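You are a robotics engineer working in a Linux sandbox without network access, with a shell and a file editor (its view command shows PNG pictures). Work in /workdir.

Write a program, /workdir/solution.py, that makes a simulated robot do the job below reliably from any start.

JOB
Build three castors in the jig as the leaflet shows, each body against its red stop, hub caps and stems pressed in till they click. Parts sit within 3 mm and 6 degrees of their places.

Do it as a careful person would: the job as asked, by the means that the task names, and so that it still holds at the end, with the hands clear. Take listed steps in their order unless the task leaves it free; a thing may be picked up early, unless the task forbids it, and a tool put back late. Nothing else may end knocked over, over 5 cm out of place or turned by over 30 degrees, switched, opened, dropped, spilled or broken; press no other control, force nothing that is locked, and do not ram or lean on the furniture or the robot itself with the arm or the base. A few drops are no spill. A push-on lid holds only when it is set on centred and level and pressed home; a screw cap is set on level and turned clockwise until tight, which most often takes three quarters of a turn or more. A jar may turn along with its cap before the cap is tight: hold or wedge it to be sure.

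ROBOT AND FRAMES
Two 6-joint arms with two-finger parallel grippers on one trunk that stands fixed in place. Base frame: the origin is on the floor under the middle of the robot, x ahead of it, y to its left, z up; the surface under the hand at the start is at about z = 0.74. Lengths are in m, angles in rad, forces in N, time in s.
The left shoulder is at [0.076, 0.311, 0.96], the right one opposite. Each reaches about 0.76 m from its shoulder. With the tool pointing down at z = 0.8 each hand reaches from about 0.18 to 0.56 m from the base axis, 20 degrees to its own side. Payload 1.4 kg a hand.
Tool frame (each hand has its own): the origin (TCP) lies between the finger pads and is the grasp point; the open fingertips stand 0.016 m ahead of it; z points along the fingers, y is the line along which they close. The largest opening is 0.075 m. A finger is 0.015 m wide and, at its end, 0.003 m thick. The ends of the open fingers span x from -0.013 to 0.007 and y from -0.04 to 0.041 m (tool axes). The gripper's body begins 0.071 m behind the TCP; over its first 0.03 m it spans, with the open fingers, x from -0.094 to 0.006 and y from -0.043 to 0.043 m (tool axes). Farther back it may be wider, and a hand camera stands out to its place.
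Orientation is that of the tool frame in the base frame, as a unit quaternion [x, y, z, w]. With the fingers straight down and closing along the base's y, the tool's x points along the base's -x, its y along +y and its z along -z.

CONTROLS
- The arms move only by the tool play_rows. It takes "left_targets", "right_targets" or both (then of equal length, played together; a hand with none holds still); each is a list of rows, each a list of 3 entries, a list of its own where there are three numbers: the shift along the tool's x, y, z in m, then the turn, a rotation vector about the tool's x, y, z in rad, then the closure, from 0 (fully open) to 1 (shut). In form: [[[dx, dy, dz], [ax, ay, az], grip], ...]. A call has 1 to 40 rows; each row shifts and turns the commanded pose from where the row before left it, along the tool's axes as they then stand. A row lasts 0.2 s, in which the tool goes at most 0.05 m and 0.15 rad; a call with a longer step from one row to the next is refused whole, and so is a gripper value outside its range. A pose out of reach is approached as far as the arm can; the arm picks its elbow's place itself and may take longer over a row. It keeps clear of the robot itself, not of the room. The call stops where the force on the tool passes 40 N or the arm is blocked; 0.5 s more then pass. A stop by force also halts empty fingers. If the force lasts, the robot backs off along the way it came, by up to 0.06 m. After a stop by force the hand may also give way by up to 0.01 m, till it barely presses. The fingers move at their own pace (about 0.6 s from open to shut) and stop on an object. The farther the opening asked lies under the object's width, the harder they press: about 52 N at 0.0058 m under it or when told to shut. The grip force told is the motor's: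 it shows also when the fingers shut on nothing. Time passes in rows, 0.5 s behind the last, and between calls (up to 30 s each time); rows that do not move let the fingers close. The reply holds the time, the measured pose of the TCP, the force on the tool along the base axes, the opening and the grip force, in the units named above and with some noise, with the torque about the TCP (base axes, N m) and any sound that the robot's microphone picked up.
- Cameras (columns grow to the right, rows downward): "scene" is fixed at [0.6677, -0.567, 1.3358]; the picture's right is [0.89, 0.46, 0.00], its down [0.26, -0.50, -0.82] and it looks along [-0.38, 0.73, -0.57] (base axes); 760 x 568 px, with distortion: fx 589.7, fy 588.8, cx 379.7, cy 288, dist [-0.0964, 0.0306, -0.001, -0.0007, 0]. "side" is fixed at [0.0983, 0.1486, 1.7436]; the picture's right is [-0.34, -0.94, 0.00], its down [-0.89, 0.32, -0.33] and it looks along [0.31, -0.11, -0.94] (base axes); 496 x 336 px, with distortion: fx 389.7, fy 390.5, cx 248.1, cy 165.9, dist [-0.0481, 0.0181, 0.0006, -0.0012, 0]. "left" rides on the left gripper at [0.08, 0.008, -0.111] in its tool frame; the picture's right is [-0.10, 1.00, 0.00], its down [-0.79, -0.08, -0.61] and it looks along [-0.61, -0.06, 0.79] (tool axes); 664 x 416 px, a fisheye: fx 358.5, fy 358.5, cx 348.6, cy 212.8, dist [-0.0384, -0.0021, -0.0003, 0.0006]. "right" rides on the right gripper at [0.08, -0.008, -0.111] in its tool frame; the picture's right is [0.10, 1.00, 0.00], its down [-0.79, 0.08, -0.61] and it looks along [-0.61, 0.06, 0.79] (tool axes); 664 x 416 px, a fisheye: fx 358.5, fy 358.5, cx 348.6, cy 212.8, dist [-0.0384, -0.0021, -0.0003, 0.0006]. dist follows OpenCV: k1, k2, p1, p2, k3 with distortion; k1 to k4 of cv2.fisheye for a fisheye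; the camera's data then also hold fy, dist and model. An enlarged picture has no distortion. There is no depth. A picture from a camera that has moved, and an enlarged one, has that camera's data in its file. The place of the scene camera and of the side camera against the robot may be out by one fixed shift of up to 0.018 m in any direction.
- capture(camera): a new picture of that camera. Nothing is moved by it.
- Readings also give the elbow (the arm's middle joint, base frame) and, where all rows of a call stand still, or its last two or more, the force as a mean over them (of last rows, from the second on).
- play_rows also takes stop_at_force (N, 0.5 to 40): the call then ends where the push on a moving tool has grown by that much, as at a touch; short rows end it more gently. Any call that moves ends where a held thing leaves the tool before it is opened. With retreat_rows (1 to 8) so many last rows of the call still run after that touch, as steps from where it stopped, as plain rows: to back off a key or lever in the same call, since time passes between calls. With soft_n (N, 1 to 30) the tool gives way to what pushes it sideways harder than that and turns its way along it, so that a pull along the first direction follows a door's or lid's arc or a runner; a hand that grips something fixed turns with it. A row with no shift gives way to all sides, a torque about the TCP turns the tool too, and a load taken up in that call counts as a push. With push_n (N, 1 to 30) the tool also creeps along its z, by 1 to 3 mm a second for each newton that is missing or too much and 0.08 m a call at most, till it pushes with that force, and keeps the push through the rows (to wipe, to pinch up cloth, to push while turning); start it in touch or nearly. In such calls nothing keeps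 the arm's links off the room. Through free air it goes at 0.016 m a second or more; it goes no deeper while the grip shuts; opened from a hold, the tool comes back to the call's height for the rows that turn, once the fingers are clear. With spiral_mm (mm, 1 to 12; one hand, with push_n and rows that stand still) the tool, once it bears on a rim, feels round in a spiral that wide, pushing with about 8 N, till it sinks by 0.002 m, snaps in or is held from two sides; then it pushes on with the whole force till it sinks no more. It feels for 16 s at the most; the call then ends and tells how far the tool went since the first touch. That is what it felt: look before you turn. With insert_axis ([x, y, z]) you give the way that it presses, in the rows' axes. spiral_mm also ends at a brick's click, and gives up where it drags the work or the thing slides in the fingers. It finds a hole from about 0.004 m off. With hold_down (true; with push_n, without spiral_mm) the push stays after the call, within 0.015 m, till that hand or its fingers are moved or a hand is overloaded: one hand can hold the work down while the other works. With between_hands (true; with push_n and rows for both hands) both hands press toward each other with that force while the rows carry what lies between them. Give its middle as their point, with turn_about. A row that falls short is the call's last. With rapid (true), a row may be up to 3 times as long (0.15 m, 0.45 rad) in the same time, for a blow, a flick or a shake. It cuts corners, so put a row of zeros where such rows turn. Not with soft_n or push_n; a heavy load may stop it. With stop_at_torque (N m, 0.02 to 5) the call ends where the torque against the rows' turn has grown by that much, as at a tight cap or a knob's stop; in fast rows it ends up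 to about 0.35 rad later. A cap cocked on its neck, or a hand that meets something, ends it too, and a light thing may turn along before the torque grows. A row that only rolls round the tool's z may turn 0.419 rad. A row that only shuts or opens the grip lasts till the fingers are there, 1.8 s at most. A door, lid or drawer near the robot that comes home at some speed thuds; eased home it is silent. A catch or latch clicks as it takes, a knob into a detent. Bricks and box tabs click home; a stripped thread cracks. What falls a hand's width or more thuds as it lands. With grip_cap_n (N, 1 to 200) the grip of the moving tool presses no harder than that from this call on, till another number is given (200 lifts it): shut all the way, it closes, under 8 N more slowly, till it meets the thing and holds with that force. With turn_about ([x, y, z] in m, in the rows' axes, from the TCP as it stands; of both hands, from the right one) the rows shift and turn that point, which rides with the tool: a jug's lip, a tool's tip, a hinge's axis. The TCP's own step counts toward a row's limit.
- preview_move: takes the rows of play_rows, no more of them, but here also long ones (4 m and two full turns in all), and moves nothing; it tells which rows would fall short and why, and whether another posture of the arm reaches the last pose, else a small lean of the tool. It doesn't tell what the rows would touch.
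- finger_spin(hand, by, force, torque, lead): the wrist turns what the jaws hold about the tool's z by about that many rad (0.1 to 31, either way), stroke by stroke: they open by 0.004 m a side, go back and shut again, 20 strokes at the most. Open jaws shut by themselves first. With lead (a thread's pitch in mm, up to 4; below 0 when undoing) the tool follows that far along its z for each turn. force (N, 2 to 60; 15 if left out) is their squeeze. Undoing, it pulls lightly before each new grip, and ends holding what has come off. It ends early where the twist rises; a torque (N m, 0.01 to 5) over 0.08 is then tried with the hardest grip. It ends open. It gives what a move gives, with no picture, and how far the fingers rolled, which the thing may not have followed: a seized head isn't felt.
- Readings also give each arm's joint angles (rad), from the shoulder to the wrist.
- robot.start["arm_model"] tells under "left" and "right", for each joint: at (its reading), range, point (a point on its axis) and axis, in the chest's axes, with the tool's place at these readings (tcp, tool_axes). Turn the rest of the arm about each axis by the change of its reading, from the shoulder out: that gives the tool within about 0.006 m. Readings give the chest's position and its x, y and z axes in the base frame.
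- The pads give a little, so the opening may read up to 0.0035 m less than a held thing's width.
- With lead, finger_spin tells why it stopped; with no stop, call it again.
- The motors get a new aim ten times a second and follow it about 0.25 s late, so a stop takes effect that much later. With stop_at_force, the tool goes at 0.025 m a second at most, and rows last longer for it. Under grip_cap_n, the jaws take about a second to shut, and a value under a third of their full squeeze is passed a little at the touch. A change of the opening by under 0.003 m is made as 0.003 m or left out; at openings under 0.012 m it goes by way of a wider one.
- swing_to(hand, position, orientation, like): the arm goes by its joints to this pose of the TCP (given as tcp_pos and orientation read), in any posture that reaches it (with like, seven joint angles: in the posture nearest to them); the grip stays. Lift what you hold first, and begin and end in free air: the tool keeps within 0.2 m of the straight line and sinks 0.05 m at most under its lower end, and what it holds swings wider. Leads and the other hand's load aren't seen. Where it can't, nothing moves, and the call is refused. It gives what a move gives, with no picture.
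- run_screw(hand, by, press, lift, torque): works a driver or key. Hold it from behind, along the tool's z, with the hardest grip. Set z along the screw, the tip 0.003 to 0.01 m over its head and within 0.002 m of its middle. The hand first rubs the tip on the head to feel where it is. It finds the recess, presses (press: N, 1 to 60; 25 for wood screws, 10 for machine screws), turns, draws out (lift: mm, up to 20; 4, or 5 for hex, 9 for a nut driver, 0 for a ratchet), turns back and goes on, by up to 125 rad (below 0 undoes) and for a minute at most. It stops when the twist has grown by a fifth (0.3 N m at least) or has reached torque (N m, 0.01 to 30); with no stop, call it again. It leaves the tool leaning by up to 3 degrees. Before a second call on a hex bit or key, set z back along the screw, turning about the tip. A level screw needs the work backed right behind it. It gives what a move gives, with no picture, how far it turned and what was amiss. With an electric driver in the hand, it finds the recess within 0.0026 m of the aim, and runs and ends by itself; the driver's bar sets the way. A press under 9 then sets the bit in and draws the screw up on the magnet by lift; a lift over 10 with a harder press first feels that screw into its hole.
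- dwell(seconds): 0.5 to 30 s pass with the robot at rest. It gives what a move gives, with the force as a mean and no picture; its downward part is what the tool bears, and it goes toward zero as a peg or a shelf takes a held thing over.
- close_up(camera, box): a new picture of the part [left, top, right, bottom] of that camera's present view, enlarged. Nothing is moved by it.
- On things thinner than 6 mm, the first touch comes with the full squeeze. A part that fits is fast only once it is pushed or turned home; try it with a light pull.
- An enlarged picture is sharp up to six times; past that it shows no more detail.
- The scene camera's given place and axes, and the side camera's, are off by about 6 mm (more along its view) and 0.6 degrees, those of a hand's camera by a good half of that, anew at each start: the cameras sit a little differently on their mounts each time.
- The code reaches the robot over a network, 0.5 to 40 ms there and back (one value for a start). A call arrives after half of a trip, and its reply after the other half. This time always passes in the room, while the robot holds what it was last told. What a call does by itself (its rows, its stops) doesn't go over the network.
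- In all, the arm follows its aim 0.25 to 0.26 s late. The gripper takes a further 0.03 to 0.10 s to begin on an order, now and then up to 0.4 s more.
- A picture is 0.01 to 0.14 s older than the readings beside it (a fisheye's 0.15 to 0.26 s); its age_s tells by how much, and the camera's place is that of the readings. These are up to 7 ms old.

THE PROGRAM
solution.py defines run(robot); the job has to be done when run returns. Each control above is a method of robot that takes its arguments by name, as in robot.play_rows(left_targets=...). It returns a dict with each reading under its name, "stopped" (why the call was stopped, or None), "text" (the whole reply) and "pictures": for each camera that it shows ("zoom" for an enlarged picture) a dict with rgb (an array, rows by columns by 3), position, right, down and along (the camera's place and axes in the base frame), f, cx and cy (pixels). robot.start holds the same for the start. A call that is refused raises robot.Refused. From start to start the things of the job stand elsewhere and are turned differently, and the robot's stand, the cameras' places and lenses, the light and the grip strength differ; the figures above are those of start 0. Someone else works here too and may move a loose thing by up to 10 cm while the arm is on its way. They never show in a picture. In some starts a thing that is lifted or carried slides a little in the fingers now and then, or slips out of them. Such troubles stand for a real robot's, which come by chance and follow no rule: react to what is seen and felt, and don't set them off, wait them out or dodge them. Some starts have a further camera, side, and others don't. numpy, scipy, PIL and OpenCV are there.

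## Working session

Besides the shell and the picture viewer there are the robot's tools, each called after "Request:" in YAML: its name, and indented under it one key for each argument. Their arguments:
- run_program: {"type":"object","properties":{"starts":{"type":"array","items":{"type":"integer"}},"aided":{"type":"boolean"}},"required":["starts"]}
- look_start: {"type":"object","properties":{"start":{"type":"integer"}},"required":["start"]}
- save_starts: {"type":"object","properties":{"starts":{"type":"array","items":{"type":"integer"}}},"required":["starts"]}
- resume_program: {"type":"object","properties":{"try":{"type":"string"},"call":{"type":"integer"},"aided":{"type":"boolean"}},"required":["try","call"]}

Start 0 reads:
time_s: 0.0
left_tcp_pos: [0.2569, 0.4716, 0.9938]
left_orientation: [-0.002, 1.0, 0.006, -0.001]
left_force: [0.6, 0.2, 0.1]
left_ft_torque: [0.0, 0.0, 0.02]
left_opening: 0.075
left_finger_force: 0.1
left_joint angles: [-0.613, 0.086, 0.0, 1.682, 1.367, 1.581, -0.609]
left_elbow: [0.095, 0.3239, 1.2232]
right_tcp_pos: [0.3063, -0.1326, 1.0028]
right_orientation: [-0.001, 1.0, 0.001, 0.002]
right_force: [0.4, -0.6, 0.1]
right_ft_torque: [0.0, 0.0, -0.02]
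right_opening: 0.075
right_finger_force: 0.1
right_joint angles: [0.524, 0.243, 0.0, 1.461, 1.433, 1.571, 0.52]
right_elbow: [0.1318, -0.258, 1.216]
chest position: [-0.0001, -0.0001, 0.96]
chest axes: [[1.0, 0.0, 0.0], [0.0, 1.0, 0.0], [0.0, 0.0, 1.0]]
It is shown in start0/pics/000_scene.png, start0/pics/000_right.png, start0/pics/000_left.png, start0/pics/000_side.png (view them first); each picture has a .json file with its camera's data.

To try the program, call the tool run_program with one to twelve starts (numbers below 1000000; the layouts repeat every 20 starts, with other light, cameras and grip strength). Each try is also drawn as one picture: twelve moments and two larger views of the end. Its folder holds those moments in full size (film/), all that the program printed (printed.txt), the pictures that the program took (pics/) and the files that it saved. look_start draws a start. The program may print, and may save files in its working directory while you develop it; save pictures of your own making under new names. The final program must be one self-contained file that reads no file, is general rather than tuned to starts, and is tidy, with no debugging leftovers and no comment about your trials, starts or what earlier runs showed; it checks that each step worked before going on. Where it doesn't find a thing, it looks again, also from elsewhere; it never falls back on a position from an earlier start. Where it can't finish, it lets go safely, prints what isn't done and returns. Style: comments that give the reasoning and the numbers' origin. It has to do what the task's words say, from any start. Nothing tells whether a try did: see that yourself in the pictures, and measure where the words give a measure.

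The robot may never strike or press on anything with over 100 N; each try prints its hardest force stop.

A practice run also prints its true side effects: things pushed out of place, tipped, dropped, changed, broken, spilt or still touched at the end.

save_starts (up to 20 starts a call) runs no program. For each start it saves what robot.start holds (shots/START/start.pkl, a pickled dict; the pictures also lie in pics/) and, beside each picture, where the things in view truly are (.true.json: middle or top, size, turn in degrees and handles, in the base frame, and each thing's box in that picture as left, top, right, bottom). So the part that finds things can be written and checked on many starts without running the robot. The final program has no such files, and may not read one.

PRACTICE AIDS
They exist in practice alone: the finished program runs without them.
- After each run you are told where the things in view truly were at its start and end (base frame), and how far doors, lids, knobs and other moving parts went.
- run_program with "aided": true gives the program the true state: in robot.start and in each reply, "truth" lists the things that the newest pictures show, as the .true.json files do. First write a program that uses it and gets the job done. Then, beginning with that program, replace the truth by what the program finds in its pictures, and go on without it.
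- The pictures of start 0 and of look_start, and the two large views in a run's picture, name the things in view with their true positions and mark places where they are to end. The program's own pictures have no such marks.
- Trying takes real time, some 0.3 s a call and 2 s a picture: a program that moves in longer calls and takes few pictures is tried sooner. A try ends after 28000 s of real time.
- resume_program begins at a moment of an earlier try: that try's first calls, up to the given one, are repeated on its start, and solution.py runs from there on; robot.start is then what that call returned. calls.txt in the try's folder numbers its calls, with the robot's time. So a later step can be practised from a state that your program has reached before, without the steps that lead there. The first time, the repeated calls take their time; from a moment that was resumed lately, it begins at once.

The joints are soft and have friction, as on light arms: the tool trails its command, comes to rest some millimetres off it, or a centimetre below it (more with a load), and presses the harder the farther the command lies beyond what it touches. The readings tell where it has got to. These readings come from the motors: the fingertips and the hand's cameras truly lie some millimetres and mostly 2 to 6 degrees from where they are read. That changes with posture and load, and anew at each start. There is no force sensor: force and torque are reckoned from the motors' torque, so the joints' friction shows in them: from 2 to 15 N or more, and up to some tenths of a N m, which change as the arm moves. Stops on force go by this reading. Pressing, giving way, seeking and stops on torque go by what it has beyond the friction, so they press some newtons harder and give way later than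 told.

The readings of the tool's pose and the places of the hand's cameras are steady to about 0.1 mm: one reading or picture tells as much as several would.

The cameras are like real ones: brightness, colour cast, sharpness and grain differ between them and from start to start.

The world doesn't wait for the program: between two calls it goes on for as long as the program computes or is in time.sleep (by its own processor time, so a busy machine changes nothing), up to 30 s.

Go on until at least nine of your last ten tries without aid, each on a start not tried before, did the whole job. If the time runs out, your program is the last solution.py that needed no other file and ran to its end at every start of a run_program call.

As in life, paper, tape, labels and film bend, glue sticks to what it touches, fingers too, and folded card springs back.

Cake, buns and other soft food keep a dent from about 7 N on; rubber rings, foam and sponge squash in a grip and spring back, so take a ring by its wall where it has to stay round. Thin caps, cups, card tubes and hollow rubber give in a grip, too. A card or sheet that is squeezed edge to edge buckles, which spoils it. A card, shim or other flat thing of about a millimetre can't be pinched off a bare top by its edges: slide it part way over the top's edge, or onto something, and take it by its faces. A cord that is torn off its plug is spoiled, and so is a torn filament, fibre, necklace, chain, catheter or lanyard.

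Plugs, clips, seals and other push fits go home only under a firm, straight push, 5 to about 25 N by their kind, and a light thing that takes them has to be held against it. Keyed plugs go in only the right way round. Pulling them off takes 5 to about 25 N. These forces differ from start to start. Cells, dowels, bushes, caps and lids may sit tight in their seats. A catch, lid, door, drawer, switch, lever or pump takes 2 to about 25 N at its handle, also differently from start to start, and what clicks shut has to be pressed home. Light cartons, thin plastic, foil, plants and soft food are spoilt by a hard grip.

```bash
cd /workdir; ls -laR . | head -50; nproc; free -g; python3 -c "import cv2, numpy, scipy; print(cv2.__version__, numpy.__version__, scipy.__version__)"; cat start0/pics/*.json
```

```text
.:
total 16
drwxr-xr-x  4 agent agent 4096 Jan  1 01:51 .
drwxr-xr-x 22 root  root  4096 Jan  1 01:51 ..
drwxr-xr-x  2 agent agent 4096 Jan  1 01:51 pics
drwxr-xr-x  3 agent agent 4096 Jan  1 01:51 start0

./pics:
total 8
drwxr-xr-x 2 agent agent 4096 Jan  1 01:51 .
drwxr-xr-x 4 agent agent 4096 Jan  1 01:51 ..

./start0:
total 12
drwxr-xr-x 3 agent agent 4096 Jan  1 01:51 .
drwxr-xr-x 4 agent agent 4096 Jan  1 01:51 ..
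drwxr-xr-x 2 agent agent 4096 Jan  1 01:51 pics

./start0/pics:
total 1664
drwxr-xr-x 2 agent agent   4096 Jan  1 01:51 .
drwxr-xr-x 3 agent agent   4096 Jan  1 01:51 ..
-rw-r--r-- 1 agent agent    274 Jan  1  1970 000_left.json
-rw-r--r-- 1 agent agent 404759 Jan  1  1970 000_left.png
-rw-r--r-- 1 agent agent    276 Jan  1  1970 000_right.json
-rw-r--r-- 1 agent agent 365869 Jan  1  1970 000_right.png
-rw-r--r-- 1 agent agent    273 Jan  1  1970 000_scene.json
-rw-r--r-- 1 agent agent 602045 Jan  1  1970 000_scene.png
-rw-r--r-- 1 agent agent    277 Jan  1  1970 000_side.json
-rw-r--r-- 1 agent agent 299796 Jan  1  1970 000_side.png
2
               total        used        free      shared  buff/cache   available
Mem:               3           0           3           0           0           3
Swap:              0           0           0
4.12.0 2.3.5 1.16.1
{"position": [0.1764, 0.4783, 1.106], "right": [0.0929, 0.9956, 0.013], "down": [0.7891, -0.0816, 0.6088], "along": [0.6072, -0.0463, -0.7932], "f": 358.5, "cx": 348.6, "cy": 212.8, "fy": 358.5, "dist": [-0.0384, -0.0021, -0.0003, 0.0006], "model": "fisheye", "age_s": 0.19}{"position": [0.2253, -0.1407, 1.1131], "right": [-0.1009, 0.9949, 0.0026], "down": [0.7856, 0.0781, 0.6139], "along": [0.6105, 0.064, -0.7895], "f": 358.5, "cx": 348.6, "cy": 212.8, "fy": 358.5, "dist": [-0.0384, -0.0021, -0.0003, 0.0006], "model": "fisheye", "age_s": 0.237}{"position": [0.6677, -0.567, 1.3358], "right": [0.8861, 0.4635, 0.0], "down": [0.2626, -0.502, -0.824], "along": [-0.382, 0.7302, -0.5665], "f": 589.7, "cx": 379.7, "cy": 288.0, "fy": 588.8, "dist": [-0.0964, 0.0306, -0.001, -0.0007, 0], "model": "radial", "age_s": 0.025}{"position": [0.0983, 0.1486, 1.7436], "right": [-0.3435, -0.9392, 0.0], "down": [-0.8872, 0.3245, -0.3279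], "along": [0.308, -0.1126, -0.9447], "f": 389.7, "cx": 248.1, "cy": 165.9, "fy": 390.5, "dist": [-0.0481, 0.0181, 0.0006, -0.0012, 0], "model": "radial", "age_s": 0.038}
```

View /workdir/start0/pics/000_scene.png

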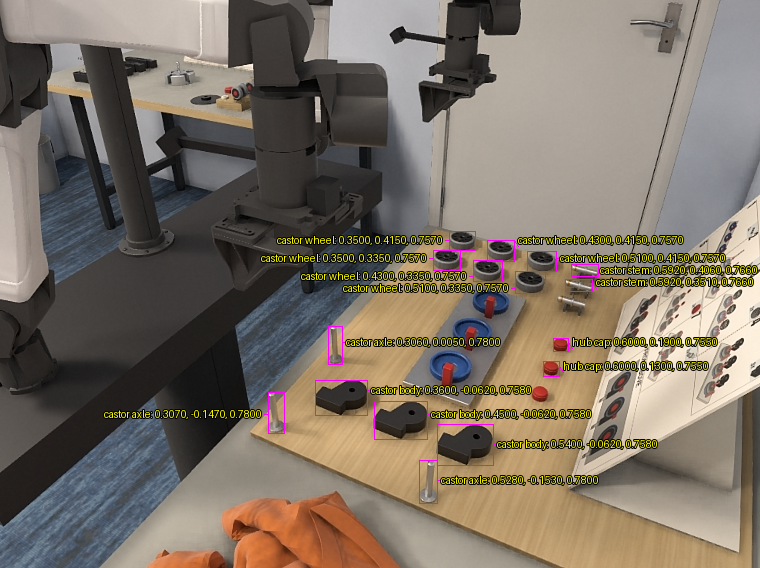

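View /workdir/start0/pics/000_right.png

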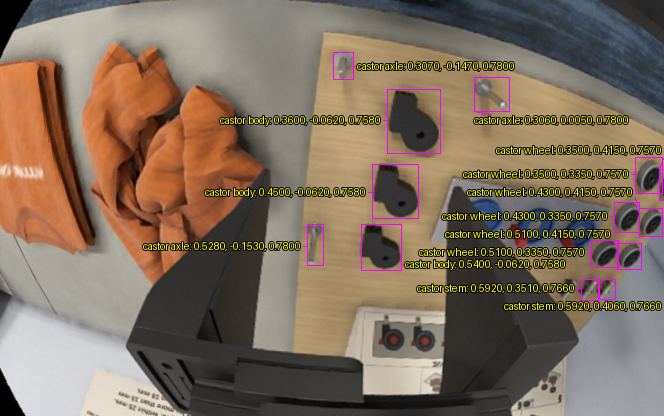

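View /workdir/start0/pics/000_left.png

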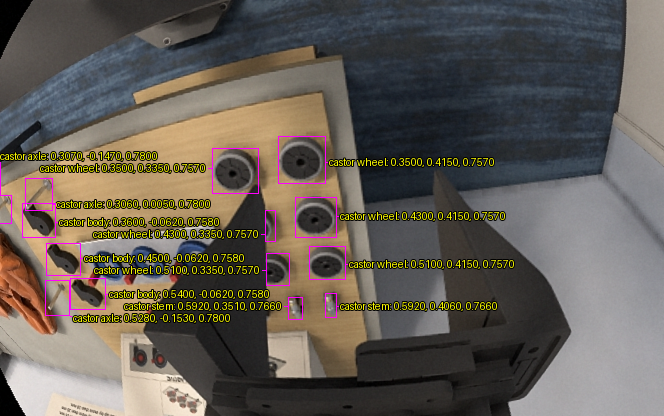

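View /workdir/start0/pics/000_side.png

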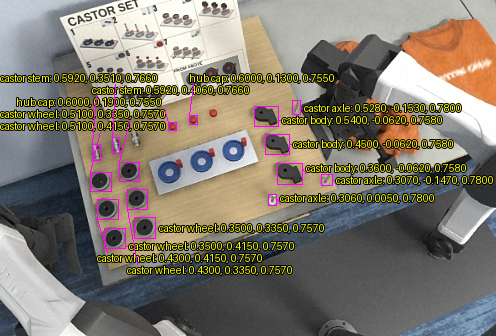

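Request:
save_starts:
  starts: [0,1,2,3,4,5,6,7,8,9,10,11,12,13,14,15,16,17,18,19]

```text
shots/0: start.pkl, pics/000_scene.true.json, pics/000_right.true.json, pics/000_left.true.json, pics/000_side.true.json
shots/1: start.pkl, pics/000_scene.true.json, pics/000_right.true.json, pics/000_left.true.json, pics/000_side.true.json
shots/2: start.pkl, pics/000_scene.true.json, pics/000_right.true.json, pics/000_left.true.json, pics/000_side.true.json
shots/3: start.pkl, pics/000_scene.true.json, pics/000_right.true.json, pics/000_left.true.json, pics/000_side.true.json
shots/4: start.pkl, pics/000_scene.true.json, pics/000_right.true.json, pics/000_left.true.json, pics/000_side.true.json
shots/5: start.pkl, pics/000_scene.true.json, pics/000_right.true.json, pics/000_left.true.json, pics/000_side.true.json
shots/6: start.pkl, pics/000_scene.true.json, pics/000_right.true.json, pics/000_left.true.json, pics/000_side.true.json
shots/7: start.pkl, pics/000_scene.true.json, pics/000_right.true.json, pics/000_left.true.json, pics/000_side.true.json
shots/8: start.pkl, pics/000_scene.true.json, pics/000_right.true.json, pics/000_left.true.json, pics/000_side.true.json
shots/9: start.pkl, pics/000_scene.true.json, pics/000_right.true.json, pics/000_left.true.json, pics/000_side.true.json
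shots/10: start.pkl, pics/000_scene.true.json, pics/000_right.true.json, pics/000_left.true.json, pics/000_side.true.json
shots/11: start.pkl, pics/000_scene.true.json, pics/000_right.true.json, pics/000_left.true.json, pics/000_side.true.json
shots/12: start.pkl, pics/000_scene.true.json, pics/000_right.true.json, pics/000_left.true.json, pics/000_side.true.json
shots/13: start.pkl, pics/000_scene.true.json, pics/000_right.true.json, pics/000_left.true.json, pics/000_side.true.json
shots/14: start.pkl, pics/000_scene.true.json, pics/000_right.true.json, pics/000_left.true.json, pics/000_side.true.json
shots/15: start.pkl, pics/000_scene.true.json, pics/000_right.true.json, pics/000_left.true.json, pics/000_side.true.json
shots/16: start.pkl, pics/000_scene.true.json, pics/000_right.true.json, pics/000_left.true.json, pics/000_side.true.json
shots/17: start.pkl, pics/000_scene.true.json, pics/000_right.true.json, pics/000_left.true.json, pics/000_side.true.json
shots/18: start.pkl, pics/000_scene.true.json, pics/000_right.true.json, pics/000_left.true.json, pics/000_side.true.json
shots/19: start.pkl, pics/000_scene.true.json, pics/000_right.true.json, pics/000_left.true.json, pics/000_side.true.json
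```

```bash
cd /workdir; cat > solution.py <<'EOF'
import numpy as np
from PIL import Image
def run(robot):
    print(robot.start.keys())
    for k,v in robot.start.items():
        if k!='pictures': print(k, v)
    print(dir(robot))
    for i,(cam,box) in enumerate([("side",[50,0,270,110]),("side",[50,0,160,60]),("side",[140,0,250,60]),("side",[60,40,170,110]),("side",[150,40,260,110]),("scene",[560,190,760,500]),("scene",[400,280,540,410]),("scene",[420,220,620,330]),("scene",[300,360,500,510])]):
        r=robot.close_up(camera=cam,box=box)
        print(r['text'])
        print({k:(v if k!='rgb' else v.shape) for k,v in r['pictures']['zoom'].items()})
EOF
```

```text
(no output)
```

Request:
run_program:
  starts: [0]
  aided: true

```text
start 0: the program ran to its end; ended at 0 s after 9 calls; force stops 0; side effects: none; picture: runs/002_start0/film.png
truly, at the start (base frame, m): castor axle middle [0.306, 0.005, 0.78], turned -144.0 degrees; castor wheel middle [0.35, 0.415, 0.757], turned -90.0 degrees; castor wheel middle [0.35, 0.335, 0.757], turned -90.0 degrees; castor body middle [0.36, -0.062, 0.758], turned -90.0 degrees; castor axle middle [0.307, -0.147, 0.78], turned -175.0 degrees; castor wheel middle [0.43, 0.415, 0.757], turned -90.0 degrees; castor wheel middle [0.43, 0.335, 0.757], turned -90.0 degrees; castor body middle [0.45, -0.062, 0.758], turned -90.0 degrees; castor axle middle [0.528, -0.153, 0.78], turned -54.0 degrees; castor wheel middle [0.51, 0.415, 0.757], turned -90.0 degrees; castor wheel middle [0.51, 0.335, 0.757], turned -90.0 degrees; castor body middle [0.54, -0.062, 0.758], turned -90.0 degrees; hub cap middle [0.6, 0.19, 0.755], turned -90.0 degrees; castor stem middle [0.592, 0.406, 0.766], turned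 -90.0 degrees; hub cap middle [0.6, 0.13, 0.755], turned -90.0 degrees; castor stem middle [0.592, 0.351, 0.766], turned -90.0 degrees
truly, at the end (base frame, m): castor axle middle [0.306, 0.005, 0.78], turned -144.0 degrees; castor wheel middle [0.35, 0.415, 0.757], turned -90.0 degrees; castor wheel middle [0.35, 0.335, 0.757], turned -90.0 degrees; castor body middle [0.36, -0.062, 0.758], turned -90.0 degrees; castor axle middle [0.307, -0.147, 0.78], turned -175.0 degrees; castor wheel middle [0.43, 0.415, 0.757], turned -90.0 degrees; castor wheel middle [0.43, 0.335, 0.757], turned -90.0 degrees; castor body middle [0.45, -0.062, 0.758], turned -90.0 degrees; castor axle middle [0.528, -0.153, 0.78], turned -54.0 degrees; castor wheel middle [0.51, 0.415, 0.757], turned -90.0 degrees; castor wheel middle [0.51, 0.335, 0.757], turned -90.0 degrees; castor body middle [0.54, -0.062, 0.758], turned -90.0 degrees; hub cap middle [0.6, 0.19, 0.755], turned -90.0 degrees; castor stem middle [0.592, 0.406, 0.766], turned -90.0 degrees; hub cap middle [0.6, 0.13, 0.755], turned -90.0 degrees; castor stem middle [0.592, 0.351, 0.766], turned -90.0 degrees
'f': 864.3, 'cx': 446.6, 'cy': 389.8, 'age_s': 0.044, 'rgb': (331, 496, 3)}
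4.40 times; it has an f, cx and cy of its own
{'position': array([0.0983, 0.1486, 1.7436]), 'right': array([-0.3435, -0.9392,  0.    ]), 'down': array([-0.8872,  0.3245, -0.3279]), 'along': array([ 0.308 , -0.1126, -0.9447]), 'f': 1713.1, 'cx': 885.3, 'cy': 769.6, 'age_s': 0.044, 'rgb': (331, 496, 3)}
4.46 times; it has an f, cx and cy of its own
{'position': array([0.0983, 0.1486, 1.7436]), 'right': array([-0.3435, -0.9392,  0.    ]), 'down': array([-0.8872,  0.3245, -0.3279]), 'along': array([ 0.308 , -0.1126, -0.9447]), 'f': 1737.8, 'cx': 486.8, 'cy': 775.2, 'age_s': 0.031, 'rgb': (331, 496, 3)}
4.42 times; it has an f, cx and cy of its own
{'position': array([0.0983, 0.1486, 1.7436]), 'right': array([-0.3435, -0.9392,  0.    ]), 'down': array([-0.8872,  0.3245, -0.3279]), 'along': array([ 0.308 , -0.1126, -0.9447]), 'f': 1720.9, 'cx': 841.5, 'cy': 570.1, 'age_s': 0.041, 'rgb': (331, 496, 3)}
4.48 times; it has an f, cx and cy of its own
{'position': array([0.0983, 0.1486, 1.7436]), 'right': array([-0.3435, -0.9392,  0.    ]), 'down': array([-0.8872,  0.3245, -0.3279]), 'along': array([ 0.308 , -0.1126, -0.9447]), 'f': 1745.9, 'cx': 442.2, 'cy': 574.0, 'age_s': 0.027, 'rgb': (331, 496, 3)}
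1.75 times; it has an f, cx and cy of its own
{'position': array([ 0.6677, -0.567 ,  1.3358]), 'right': array([0.8861, 0.4635, 0.    ]), 'down': array([ 0.2626, -0.502 , -0.824 ]), 'along': array([-0.382 ,  0.7302, -0.5665]), 'f': 1029.7, 'cx': 47.3, 'cy': 177.9, 'age_s': 0.025, 'rgb': (568, 760, 3)}
4.31 times; it has an f, cx and cy of its own
{'position': array([ 0.6677, -0.567 ,  1.3358]), 'right': array([0.8861, 0.4635, 0.    ]), 'down': array([ 0.2626, -0.502 , -0.824 ]), 'along': array([-0.382 ,  0.7302, -0.5665]), 'f': 2543.8, 'cx': -14.0, 'cy': 34.6, 'age_s': 0.045, 'rgb': (568, 760, 3)}
3.72 times; it has an f, cx and cy of its own
{'position': array([ 0.6677, -0.567 ,  1.3358]), 'right': array([0.8861, 0.4635, 0.    ]), 'down': array([ 0.2626, -0.502 , -0.824 ]), 'along': array([-0.382 ,  0.7302, -0.5665]), 'f': 2193.7, 'cx': -150.0, 'cy': 333.0, 'age_s': 0.055, 'rgb': (568, 760, 3)}
3.68 times; it has an f, cx and cy of its own
{'position': array([ 0.6677, -0.567 ,  1.3358]), 'right': array([0.8861, 0.4635, 0.    ]), 'down': array([ 0.2626, -0.502 , -0.824 ]), 'along': array([-0.382 ,  0.7302, -0.5665]), 'f': 2172.1, 'cx': 303.2, 'cy': -266.3, 'age_s': 0.052, 'rgb': (568, 760, 3)}
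```

```bash
cd /workdir; ls runs/002_start0 runs/002_start0/pics; head -c 9000 runs/002_start0/printed.txt; cat shots/0/pics/000_side.true.json
```

```text
runs/002_start0:
calls.txt
film
film.png
pics
printed.txt
solution.py

runs/002_start0/pics:
000_left.json
000_left.png
000_right.json
000_right.png
000_scene.json
000_scene.png
000_side.json
000_side.png
001_zoom.json
001_zoom.png
002_zoom.json
002_zoom.png
003_zoom.json
003_zoom.png
004_zoom.json
004_zoom.png
005_zoom.json
005_zoom.png
006_zoom.json
006_zoom.png
007_zoom.json
007_zoom.png
008_zoom.json
008_zoom.png
009_zoom.json
009_zoom.png
dict_keys(['stopped', 'text', 'time_s', 'left_tcp_pos', 'left_orientation', 'left_force', 'left_ft_torque', 'left_opening', 'left_finger_force', 'left_joint angles', 'left_elbow', 'right_tcp_pos', 'right_orientation', 'right_force', 'right_ft_torque', 'right_opening', 'right_finger_force', 'right_joint angles', 'right_elbow', 'chest position', 'chest axes', 'truth', 'pictures', 'arm_model'])
stopped None
text time_s: 0.0
left_tcp_pos: [0.2569, 0.4716, 0.9938]
left_orientation: [-0.002, 1.0, 0.006, -0.001]
left_force: [0.6, 0.2, 0.1]
left_ft_torque: [0.0, 0.0, 0.02]
left_opening: 0.075
left_finger_force: 0.1
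left_joint angles: [-0.613, 0.086, 0.0, 1.682, 1.367, 1.581, -0.609]
left_elbow: [0.095, 0.3239, 1.2232]
right_tcp_pos: [0.3063, -0.1326, 1.0028]
right_orientation: [-0.001, 1.0, 0.001, 0.002]
right_force: [0.4, -0.6, 0.1]
right_ft_torque: [0.0, 0.0, -0.02]
right_opening: 0.075
right_finger_force: 0.1
right_joint angles: [0.524, 0.243, 0.0, 1.461, 1.433, 1.571, 0.52]
right_elbow: [0.1318, -0.258, 1.216]
chest position: [-0.0001, -0.0001, 0.96]
chest axes: [[1.0, 0.0, 0.0], [0.0, 1.0, 0.0], [0.0, 0.0, 1.0]]
time_s 0.0
left_tcp_pos [0.2569, 0.4716, 0.9938]
left_orientation [-0.002, 1.0, 0.006, -0.001]
left_force [0.6, 0.2, 0.1]
left_ft_torque [0.0, 0.0, 0.02]
left_opening 0.075
left_finger_force 0.1
left_joint angles [-0.613, 0.086, 0.0, 1.682, 1.367, 1.581, -0.609]
left_elbow [0.095, 0.3239, 1.2232]
right_tcp_pos [0.3063, -0.1326, 1.0028]
right_orientation [-0.001, 1.0, 0.001, 0.002]
right_force [0.4, -0.6, 0.1]
right_ft_torque [0.0, 0.0, -0.02]
right_opening 0.075
right_finger_force 0.1
right_joint angles [0.524, 0.243, 0.0, 1.461, 1.433, 1.571, 0.52]
right_elbow [0.1318, -0.258, 1.216]
chest position [-0.0001, -0.0001, 0.96]
chest axes [[1.0, 0.0, 0.0], [0.0, 1.0, 0.0], [0.0, 0.0, 1.0]]
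truth [{'name': 'castor axle', 'centre': [0.306, 0.005, 0.78], 'size': [0.02, 0.02, 0.063], 'yaw': -144.0, 'tilt': 0, 'foot_top_z': [0.749, 0.812]}, {'name': 'castor wheel', 'centre': [0.35, 0.415, 0.757], 'size': [0.05, 0.05, 0.017], 'yaw': -90.0, 'tilt': 0, 'foot_top_z': [0.749, 0.766]}, {'name': 'castor wheel', 'centre': [0.35, 0.335, 0.757], 'size': [0.05, 0.05, 0.017], 'yaw': -90.0, 'tilt': 0, 'foot_top_z': [0.749, 0.766]}, {'name': 'castor body', 'centre': [0.36, -0.062, 0.758], 'size': [0.054, 0.018, 0.06], 'yaw': -90.0, 'tilt': 90, 'foot_top_z': [0.749, 0.767]}, {'name': 'castor axle', 'centre': [0.307, -0.147, 0.78], 'size': [0.02, 0.02, 0.063], 'yaw': -175.0, 'tilt': 0, 'foot_top_z': [0.749, 0.812]}, {'name': 'castor wheel', 'centre': [0.43, 0.415, 0.757], 'size': [0.05, 0.05, 0.017], 'yaw': -90.0, 'tilt': 0, 'foot_top_z': [0.749, 0.766]}, {'name': 'castor wheel', 'centre': [0.43, 0.335, 0.757], 'size': [0.05, 0.05, 0.017], 'yaw': -90.0, 'tilt': 0, 'foot_top_z': [0.749, 0.766]}, {'name': 'castor body', 'centre': [0.45, -0.062, 0.758], 'size': [0.054, 0.018, 0.06], 'yaw': -90.0, 'tilt': 90, 'foot_top_z': [0.749, 0.767]}, {'name': 'castor axle', 'centre': [0.528, -0.153, 0.78], 'size': [0.02, 0.02, 0.063], 'yaw': -54.0, 'tilt': 0, 'foot_top_z': [0.749, 0.812]}, {'name': 'castor wheel', 'centre': [0.51, 0.415, 0.757], 'size': [0.05, 0.05, 0.017], 'yaw': -90.0, 'tilt': 0, 'foot_top_z': [0.749, 0.766]}, {'name': 'castor wheel', 'centre': [0.51, 0.335, 0.757], 'size': [0.05, 0.05, 0.017], 'yaw': -90.0, 'tilt': 0, 'foot_top_z': [0.749, 0.766]}, {'name': 'castor body', 'centre': [0.54, -0.062, 0.758], 'size': [0.054, 0.018, 0.06], 'yaw': -90.0, 'tilt': 90, 'foot_top_z': [0.749, 0.767]}, {'name': 'hub cap', 'centre': [0.6, 0.19, 0.755], 'size': [0.022, 0.022, 0.012], 'yaw':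 -90.0, 'tilt': 0, 'foot_top_z': [0.749, 0.761]}, {'name': 'castor stem', 'centre': [0.592, 0.406, 0.766], 'size': [0.016, 0.016, 0.046], 'yaw': -90.0, 'tilt': 90, 'foot_top_z': [0.757, 0.775]}, {'name': 'hub cap', 'centre': [0.6, 0.13, 0.755], 'size': [0.022, 0.022, 0.012], 'yaw': -90.0, 'tilt': 0, 'foot_top_z': [0.749, 0.761]}, {'name': 'castor stem', 'centre': [0.592, 0.351, 0.766], 'size': [0.016, 0.016, 0.046], 'yaw': -90.0, 'tilt': 90, 'foot_top_z': [0.757, 0.775]}]
arm_model {'left': {'at': [-0.61331, 0.085, 0.0, 1.68285, 1.36747, 1.58197, -0.60982], 'range': [[-2.58309, 3.01942], [-1.53589, 2.05949], [0.0, 0.0], [0.03491, 3.05433], [-1.53589, 1.53589], [0.03491, 3.10669], [-2.05949, 2.05949]], 'point': [[0.06, 0.3, -0.0409], [0.0764, 0.3115, 0.0], [0.0764, 0.3115, 0.0], [0.0947, 0.3244, 0.263], [0.3008, 0.4694, 0.2739], [0.3335, 0.4924, 0.2001], [0.3011, 0.4702, 0.1646]], 'axis': [[0.0, 0.0, -1.0], [-0.5755, 0.8178, 0.0], [0.0, 0.0, 0.0], [-0.5755, 0.8178, 0.0], [-0.5755, 0.8178, 0.0], [0.8178, 0.5755, 0.0062], [0.0014, -0.0127, 0.9999]], 'slides': [False, False, False, False, False, False, False], 'tcp': [0.2569, 0.4717, 0.0337], 'tool_axes': [[-1.0, -0.0035, 0.0013], [-0.0035, 0.9999, 0.0127], [-0.0014, 0.0127, -0.9999]]}, 'right': {'at': [0.52342, 0.24243, 0.0, 1.46119, 1.43379, 1.57045, 0.52098], 'range': [[-2.58309, 3.01942], [-1.53589, 2.05949], [0.0, 0.0], [0.03491, 3.05433], [-1.53589, 1.53589], [0.03491, 3.10669], [-2.05949, 2.05949]], 'point': [[0.06, -0.3, -0.0409], [0.0773, -0.29, 0.0], [0.0773, -0.29, 0.0], [0.1322, -0.2583, 0.2563], [0.3494, -0.1329, 0.2833], [0.3839, -0.1131, 0.2095], [0.3498, -0.1327, 0.174]], 'axis': [[0.0, 0.0, 1.0], [-0.4999, 0.8661, 0.0], [0.0, 0.0, 0.0], [-0.4999, 0.8661, 0.0], [-0.4999, 0.8661, 0.0], [-0.8661, -0.4999, -0.0043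], [0.0035, 0.0025, -1.0]], 'slides': [False, False, False, False, False, False, False], 'tcp': [0.3063, -0.1325, 0.0429], 'tool_axes': [[-1.0, -0.0025, -0.0035], [-0.0025, 1.0, 0.0025], [0.0035, 0.0025, -1.0]]}}
['Refused', '__class__', '__copy__', '__deepcopy__', '__delattr__', '__dict__', '__dir__', '__doc__', '__eq__', '__firstlineno__', '__format__', '__ge__', '__getattr__', '__getattribute__', '__getstate__', '__gt__', '__hash__', '__init__', '__init_subclass__', '__le__', '__lt__', '__module__', '__ne__', '__new__', '__reduce__', '__reduce_ex__', '__repr__', '__setattr__', '__sizeof__', '__static_attributes__', '__str__', '__subclasshook__', '__weakref__', '_answer', '_n', 'start']
2.22 times; it has an f, cx and cy of its own
{'position': array([0.0983, 0.1486, 1.7436]), 'right': array([-0.3435, -0.9392,  0.    ]), 'down': array([-0.8872,  0.3245, -0.3279]), 'along': array([ 0.308 , -0.1126, -0.9447]), 'f': 864.3, 'cx': 446.6, 'cy': 389.8, 'age_s': 0.044, 'rgb': (331, 496, 3)}
4.40 times; it has an f, cx and cy of its own
{'position': array([0.0983, 0.1486, 1.7436]), 'right': array([-0.3435, -0.9392,  0.    ]), 'down': array([-0.8872,  0.3245, -0.3279]), 'along': array([ 0.308 , -0.1126, -0.9447]), 'f': 1713.1, 'cx': 885.3, 'cy': 769.6, 'age_s': 0.044, 'rgb': (331, 496, 3)}
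4.46 times; it has an f, cx and cy of its own
{'position': array([0.0983, 0.1486, 1.7436]), 'right': array([-0.3435, -0.9392,  0.    ]), 'down': array([-0.8872,  0.3245, -0.3279]), 'along': array([ 0.308 , -0.1126, -0.9447]), 'f': 1737.8, 'cx': 486.8, 'cy': 775.2, 'age_s': 0.031, 'rgb': (331, 496, 3)}
4.42 times; it has an f, cx and cy of its own
{'position': array([0.0983, 0.1486, 1.7436]), 'right': array([-0.3435, -0.9392,  0.    ]), 'down': array([-0.8872,  0.3245, -0.3279]), 'along': array([ 0.308 , -0.1126, -0.9447]), 'f': 1720.9, 'cx': 841.5, 'cy': 570.1, 'age_s': 0.041, 'rgb': (331, 496, 3)}
4.48 times; it has an f, cx and cy of its own
{'position': array([0.0983, 0.1486, 1.7436]), 'right': array([-0.3435, -0.9392,  0.    ]), 'down': array([-0.8872,  0.3245, -0.3279]), 'along': array([ 0.308 , -0.1126, -0.9447]), 'f': 1745.9, 'cx': 442.2, 'cy': 574.0, 'age_s': 0.027, 'rgb': (331, 496, 3)}
1.75 times; it has an f, cx and cy of its own
{'position': array([ 0.6677, -0.567 ,  1.3358]), 'right': array([0.8861, 0.4635, 0.    ]), 'down': array([ 0.2626, -0.502 , -0.824 ]), 'along': array([-0.382 ,  0.7302, -0.5665]), 'f': 1029.7, 'cx': 47.3, 'cy': 177.9, 'age_s': 0.025, 'rgb': (568, 760, 3)}
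4.31 times; it has an f, cx and cy of its own
{'position': array([ 0.6677, -0.567 ,  1.3358]), 'right': array([0.8861, 0.4635, 0.    ]), 'down': array([ 0.2626, -0.502 , -0.824 ]), 'along': array([-0.382 ,  0.7302, -0.5665]), 'f': 2543.8, 'cx': -14.0, 'cy': 34.6, 'age_s': 0.045, 'rgb': (568, 760, 3)}
3.72 times; it has an f, cx and cy of its own
{'position': array([ 0.6677, -0.567 ,  1.3358]), 'right': array([0.8861, 0.4635, 0.    ]), 'down': array([ 0.2626, -0.502 , -0.824 ]), 'along': array([-0.382 ,  0.7302, -0.5665]), 'f': 2193.7, 'cx': -150.0, 'cy': 333.0, 'age_s': 0.055, 'rgb': (568, 760, 3)}
3.68 times; it has an f, cx and cy of its own
{'position': array([ 0.6677, -0.567 ,  1.3358]), 'right': array([0.8861, 0.4635, 0.    ]), 'down': array([ 0.2626, -0.502 , -0.824 ]), 'along': array([-0.382 ,  0.7302, -0.5665]), 'f': 2172.1, 'cx': 303.2, 'cy': -266.3, 'age_s': 0.052, 'rgb': (568, 760, 3)}
{"time_s": 0.0, "things": [{"name": "castor axle", "centre": [0.306, 0.005, 0.78], "size": [0.02, 0.02, 0.063], "yaw": -144.0, "tilt": 0, "foot_top_z": [0.749, 0.812], "box": [268, 194, 276, 205]}, {"name": "castor wheel", "centre": [0.35, 0.415, 0.757], "size": [0.05, 0.05, 0.017], "yaw": -90.0, "tilt": 0, "foot_top_z": [0.749, 0.766], "box": [104, 228, 125, 248]}, {"name": "castor wheel", "centre": [0.35, 0.335, 0.757], "size": [0.05, 0.05, 0.017], "yaw": -90.0, "tilt": 0, "foot_top_z": [0.749, 0.766], "box": [134, 217, 155, 238]}, {"name": "castor body", "centre": [0.36, -0.062, 0.758], "size": [0.054, 0.018, 0.06], "yaw": -90.0, "tilt": 90, "foot_top_z": [0.749, 0.767], "box": [277, 163, 302, 184]}, {"name": "castor axle", "centre": [0.307, -0.147, 0.78], "size": [0.02, 0.02, 0.063], "yaw": -175.0, "tilt": 0, "foot_top_z": [0.749, 0.812], "box": [321, 174, 332, 185]}, {"name":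 "castor wheel", "centre": [0.43, 0.415, 0.757], "size": [0.05, 0.05, 0.017], "yaw": -90.0, "tilt": 0, "foot_top_z": [0.749, 0.766], "box": [97, 199, 118, 219]}, {"name": "castor wheel", "centre": [0.43, 0.335, 0.757], "size": [0.05, 0.05, 0.017], "yaw": -90.0, "tilt": 0, "foot_top_z": [0.749, 0.766], "box": [127, 189, 147, 209]}, {"name": "castor body", "centre": [0.45, -0.062, 0.758], "size": [0.054, 0.018, 0.06], "yaw": -90.0, "tilt": 90, "foot_top_z": [0.749, 0.767], "box": [265, 134, 289, 154]}, {"name": "castor axle", "centre": [0.528, -0.153, 0.78], "size": [0.02, 0.02, 0.063], "yaw": -54.0, "tilt": 0, "foot_top_z": [0.749, 0.812], "box": [292, 100, 300, 114]}, {"name": "castor wheel", "centre": [0.51, 0.415, 0.757], "size": [0.05, 0.05, 0.017], "yaw": -90.0, "tilt": 0, "foot_top_z": [0.749, 0.766], "box": [90, 172, 111, 191]}, {"name": "castor wheel", "centre": [0.51, 0.335, 0.757], "size": [0.05, 0.05, 0.017], "yaw": -90.0, "tilt": 0, "foot_top_z": [0.749, 0.766], "box": [119, 162, 139, 181]}, {"name": "castor body", "centre": [0.54, -0.062, 0.758], "size": [0.054, 0.018, 0.06], "yaw": -90.0, "tilt": 90, "foot_top_z": [0.749, 0.767], "box": [254, 106, 278, 126]}, {"name": "hub cap", "centre": [0.6, 0.19, 0.755], "size": [0.022, 0.022, 0.012], "yaw": -90.0, "tilt": 0, "foot_top_z": [0.749, 0.761], "box": [168, 122, 176, 130]}, {"name": "castor stem", "centre": [0.592, 0.406, 0.766], "size": [0.016, 0.016, 0.046], "yaw": -90.0, "tilt": 90, "foot_top_z": [0.757, 0.775], "box": [92, 144, 100, 160]}, {"name": "hub cap", "centre": [0.6, 0.13, 0.755], "size": [0.022, 0.022, 0.012], "yaw": -90.0, "tilt": 0, "foot_top_z": [0.749, 0.761], "box": [189, 115, 197, 124]}, {"name": "castor stem", "centre": [0.592, 0.351, 0.766], "size": [0.016, 0.016, 0.046], "yaw": -90.0, "tilt":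 90, "foot_top_z": [0.757, 0.775], "box": [112, 137, 119, 153]}]}
```

View /workdir/runs/002_start0/pics/001_zoom.png

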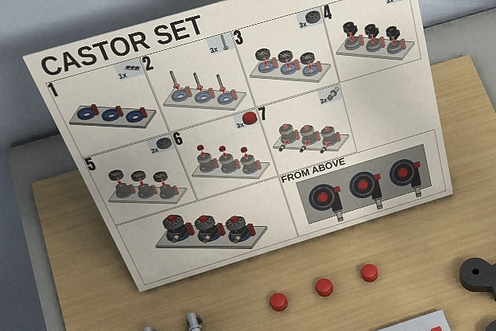

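```bash
cd /workdir; mkdir -p tmp; cat > mont.py <<'EOF'
import sys, cv2, numpy as np
def mont(files, out, cols=2, scale=1.0, labels=None):
    ims=[cv2.imread(f) if isinstance(f,str) else f for f in files]
    ims=[cv2.resize(i,None,fx=scale,fy=scale,interpolation=cv2.INTER_CUBIC if scale>1 else cv2.INTER_AREA) for i in ims]
    h=max(i.shape[0] for i in ims); w=max(i.shape[1] for i in ims)
    rows=(len(ims)+cols-1)//cols
    M=np.zeros((rows*h,cols*w,3),np.uint8)
    for k,i in enumerate(ims):
        r,c=divmod(k,cols); M[r*h:r*h+i.shape[0],c*w:c*w+i.shape[1]]=i
        lab=labels[k] if labels else (files[k].split('/')[-1][:-4] if isinstance(files[k],str) else str(k))
        cv2.putText(M,lab,(c*w+3,r*h+14),cv2.FONT_HERSHEY_SIMPLEX,0.45,(0,255,255),1)
    cv2.imwrite(out,M)
if __name__=='__main__':
    mont(sys.argv[4:],sys.argv[1],int(sys.argv[2]),float(sys.argv[3]))
EOF
python3 mont.py tmp/a.png 2 1.5 runs/002_start0/pics/00[2-5]_zoom.png; python3 mont.py tmp/b.png 2 1 runs/002_start0/pics/00[6-9]_zoom.png
```

```text
(no output)
```

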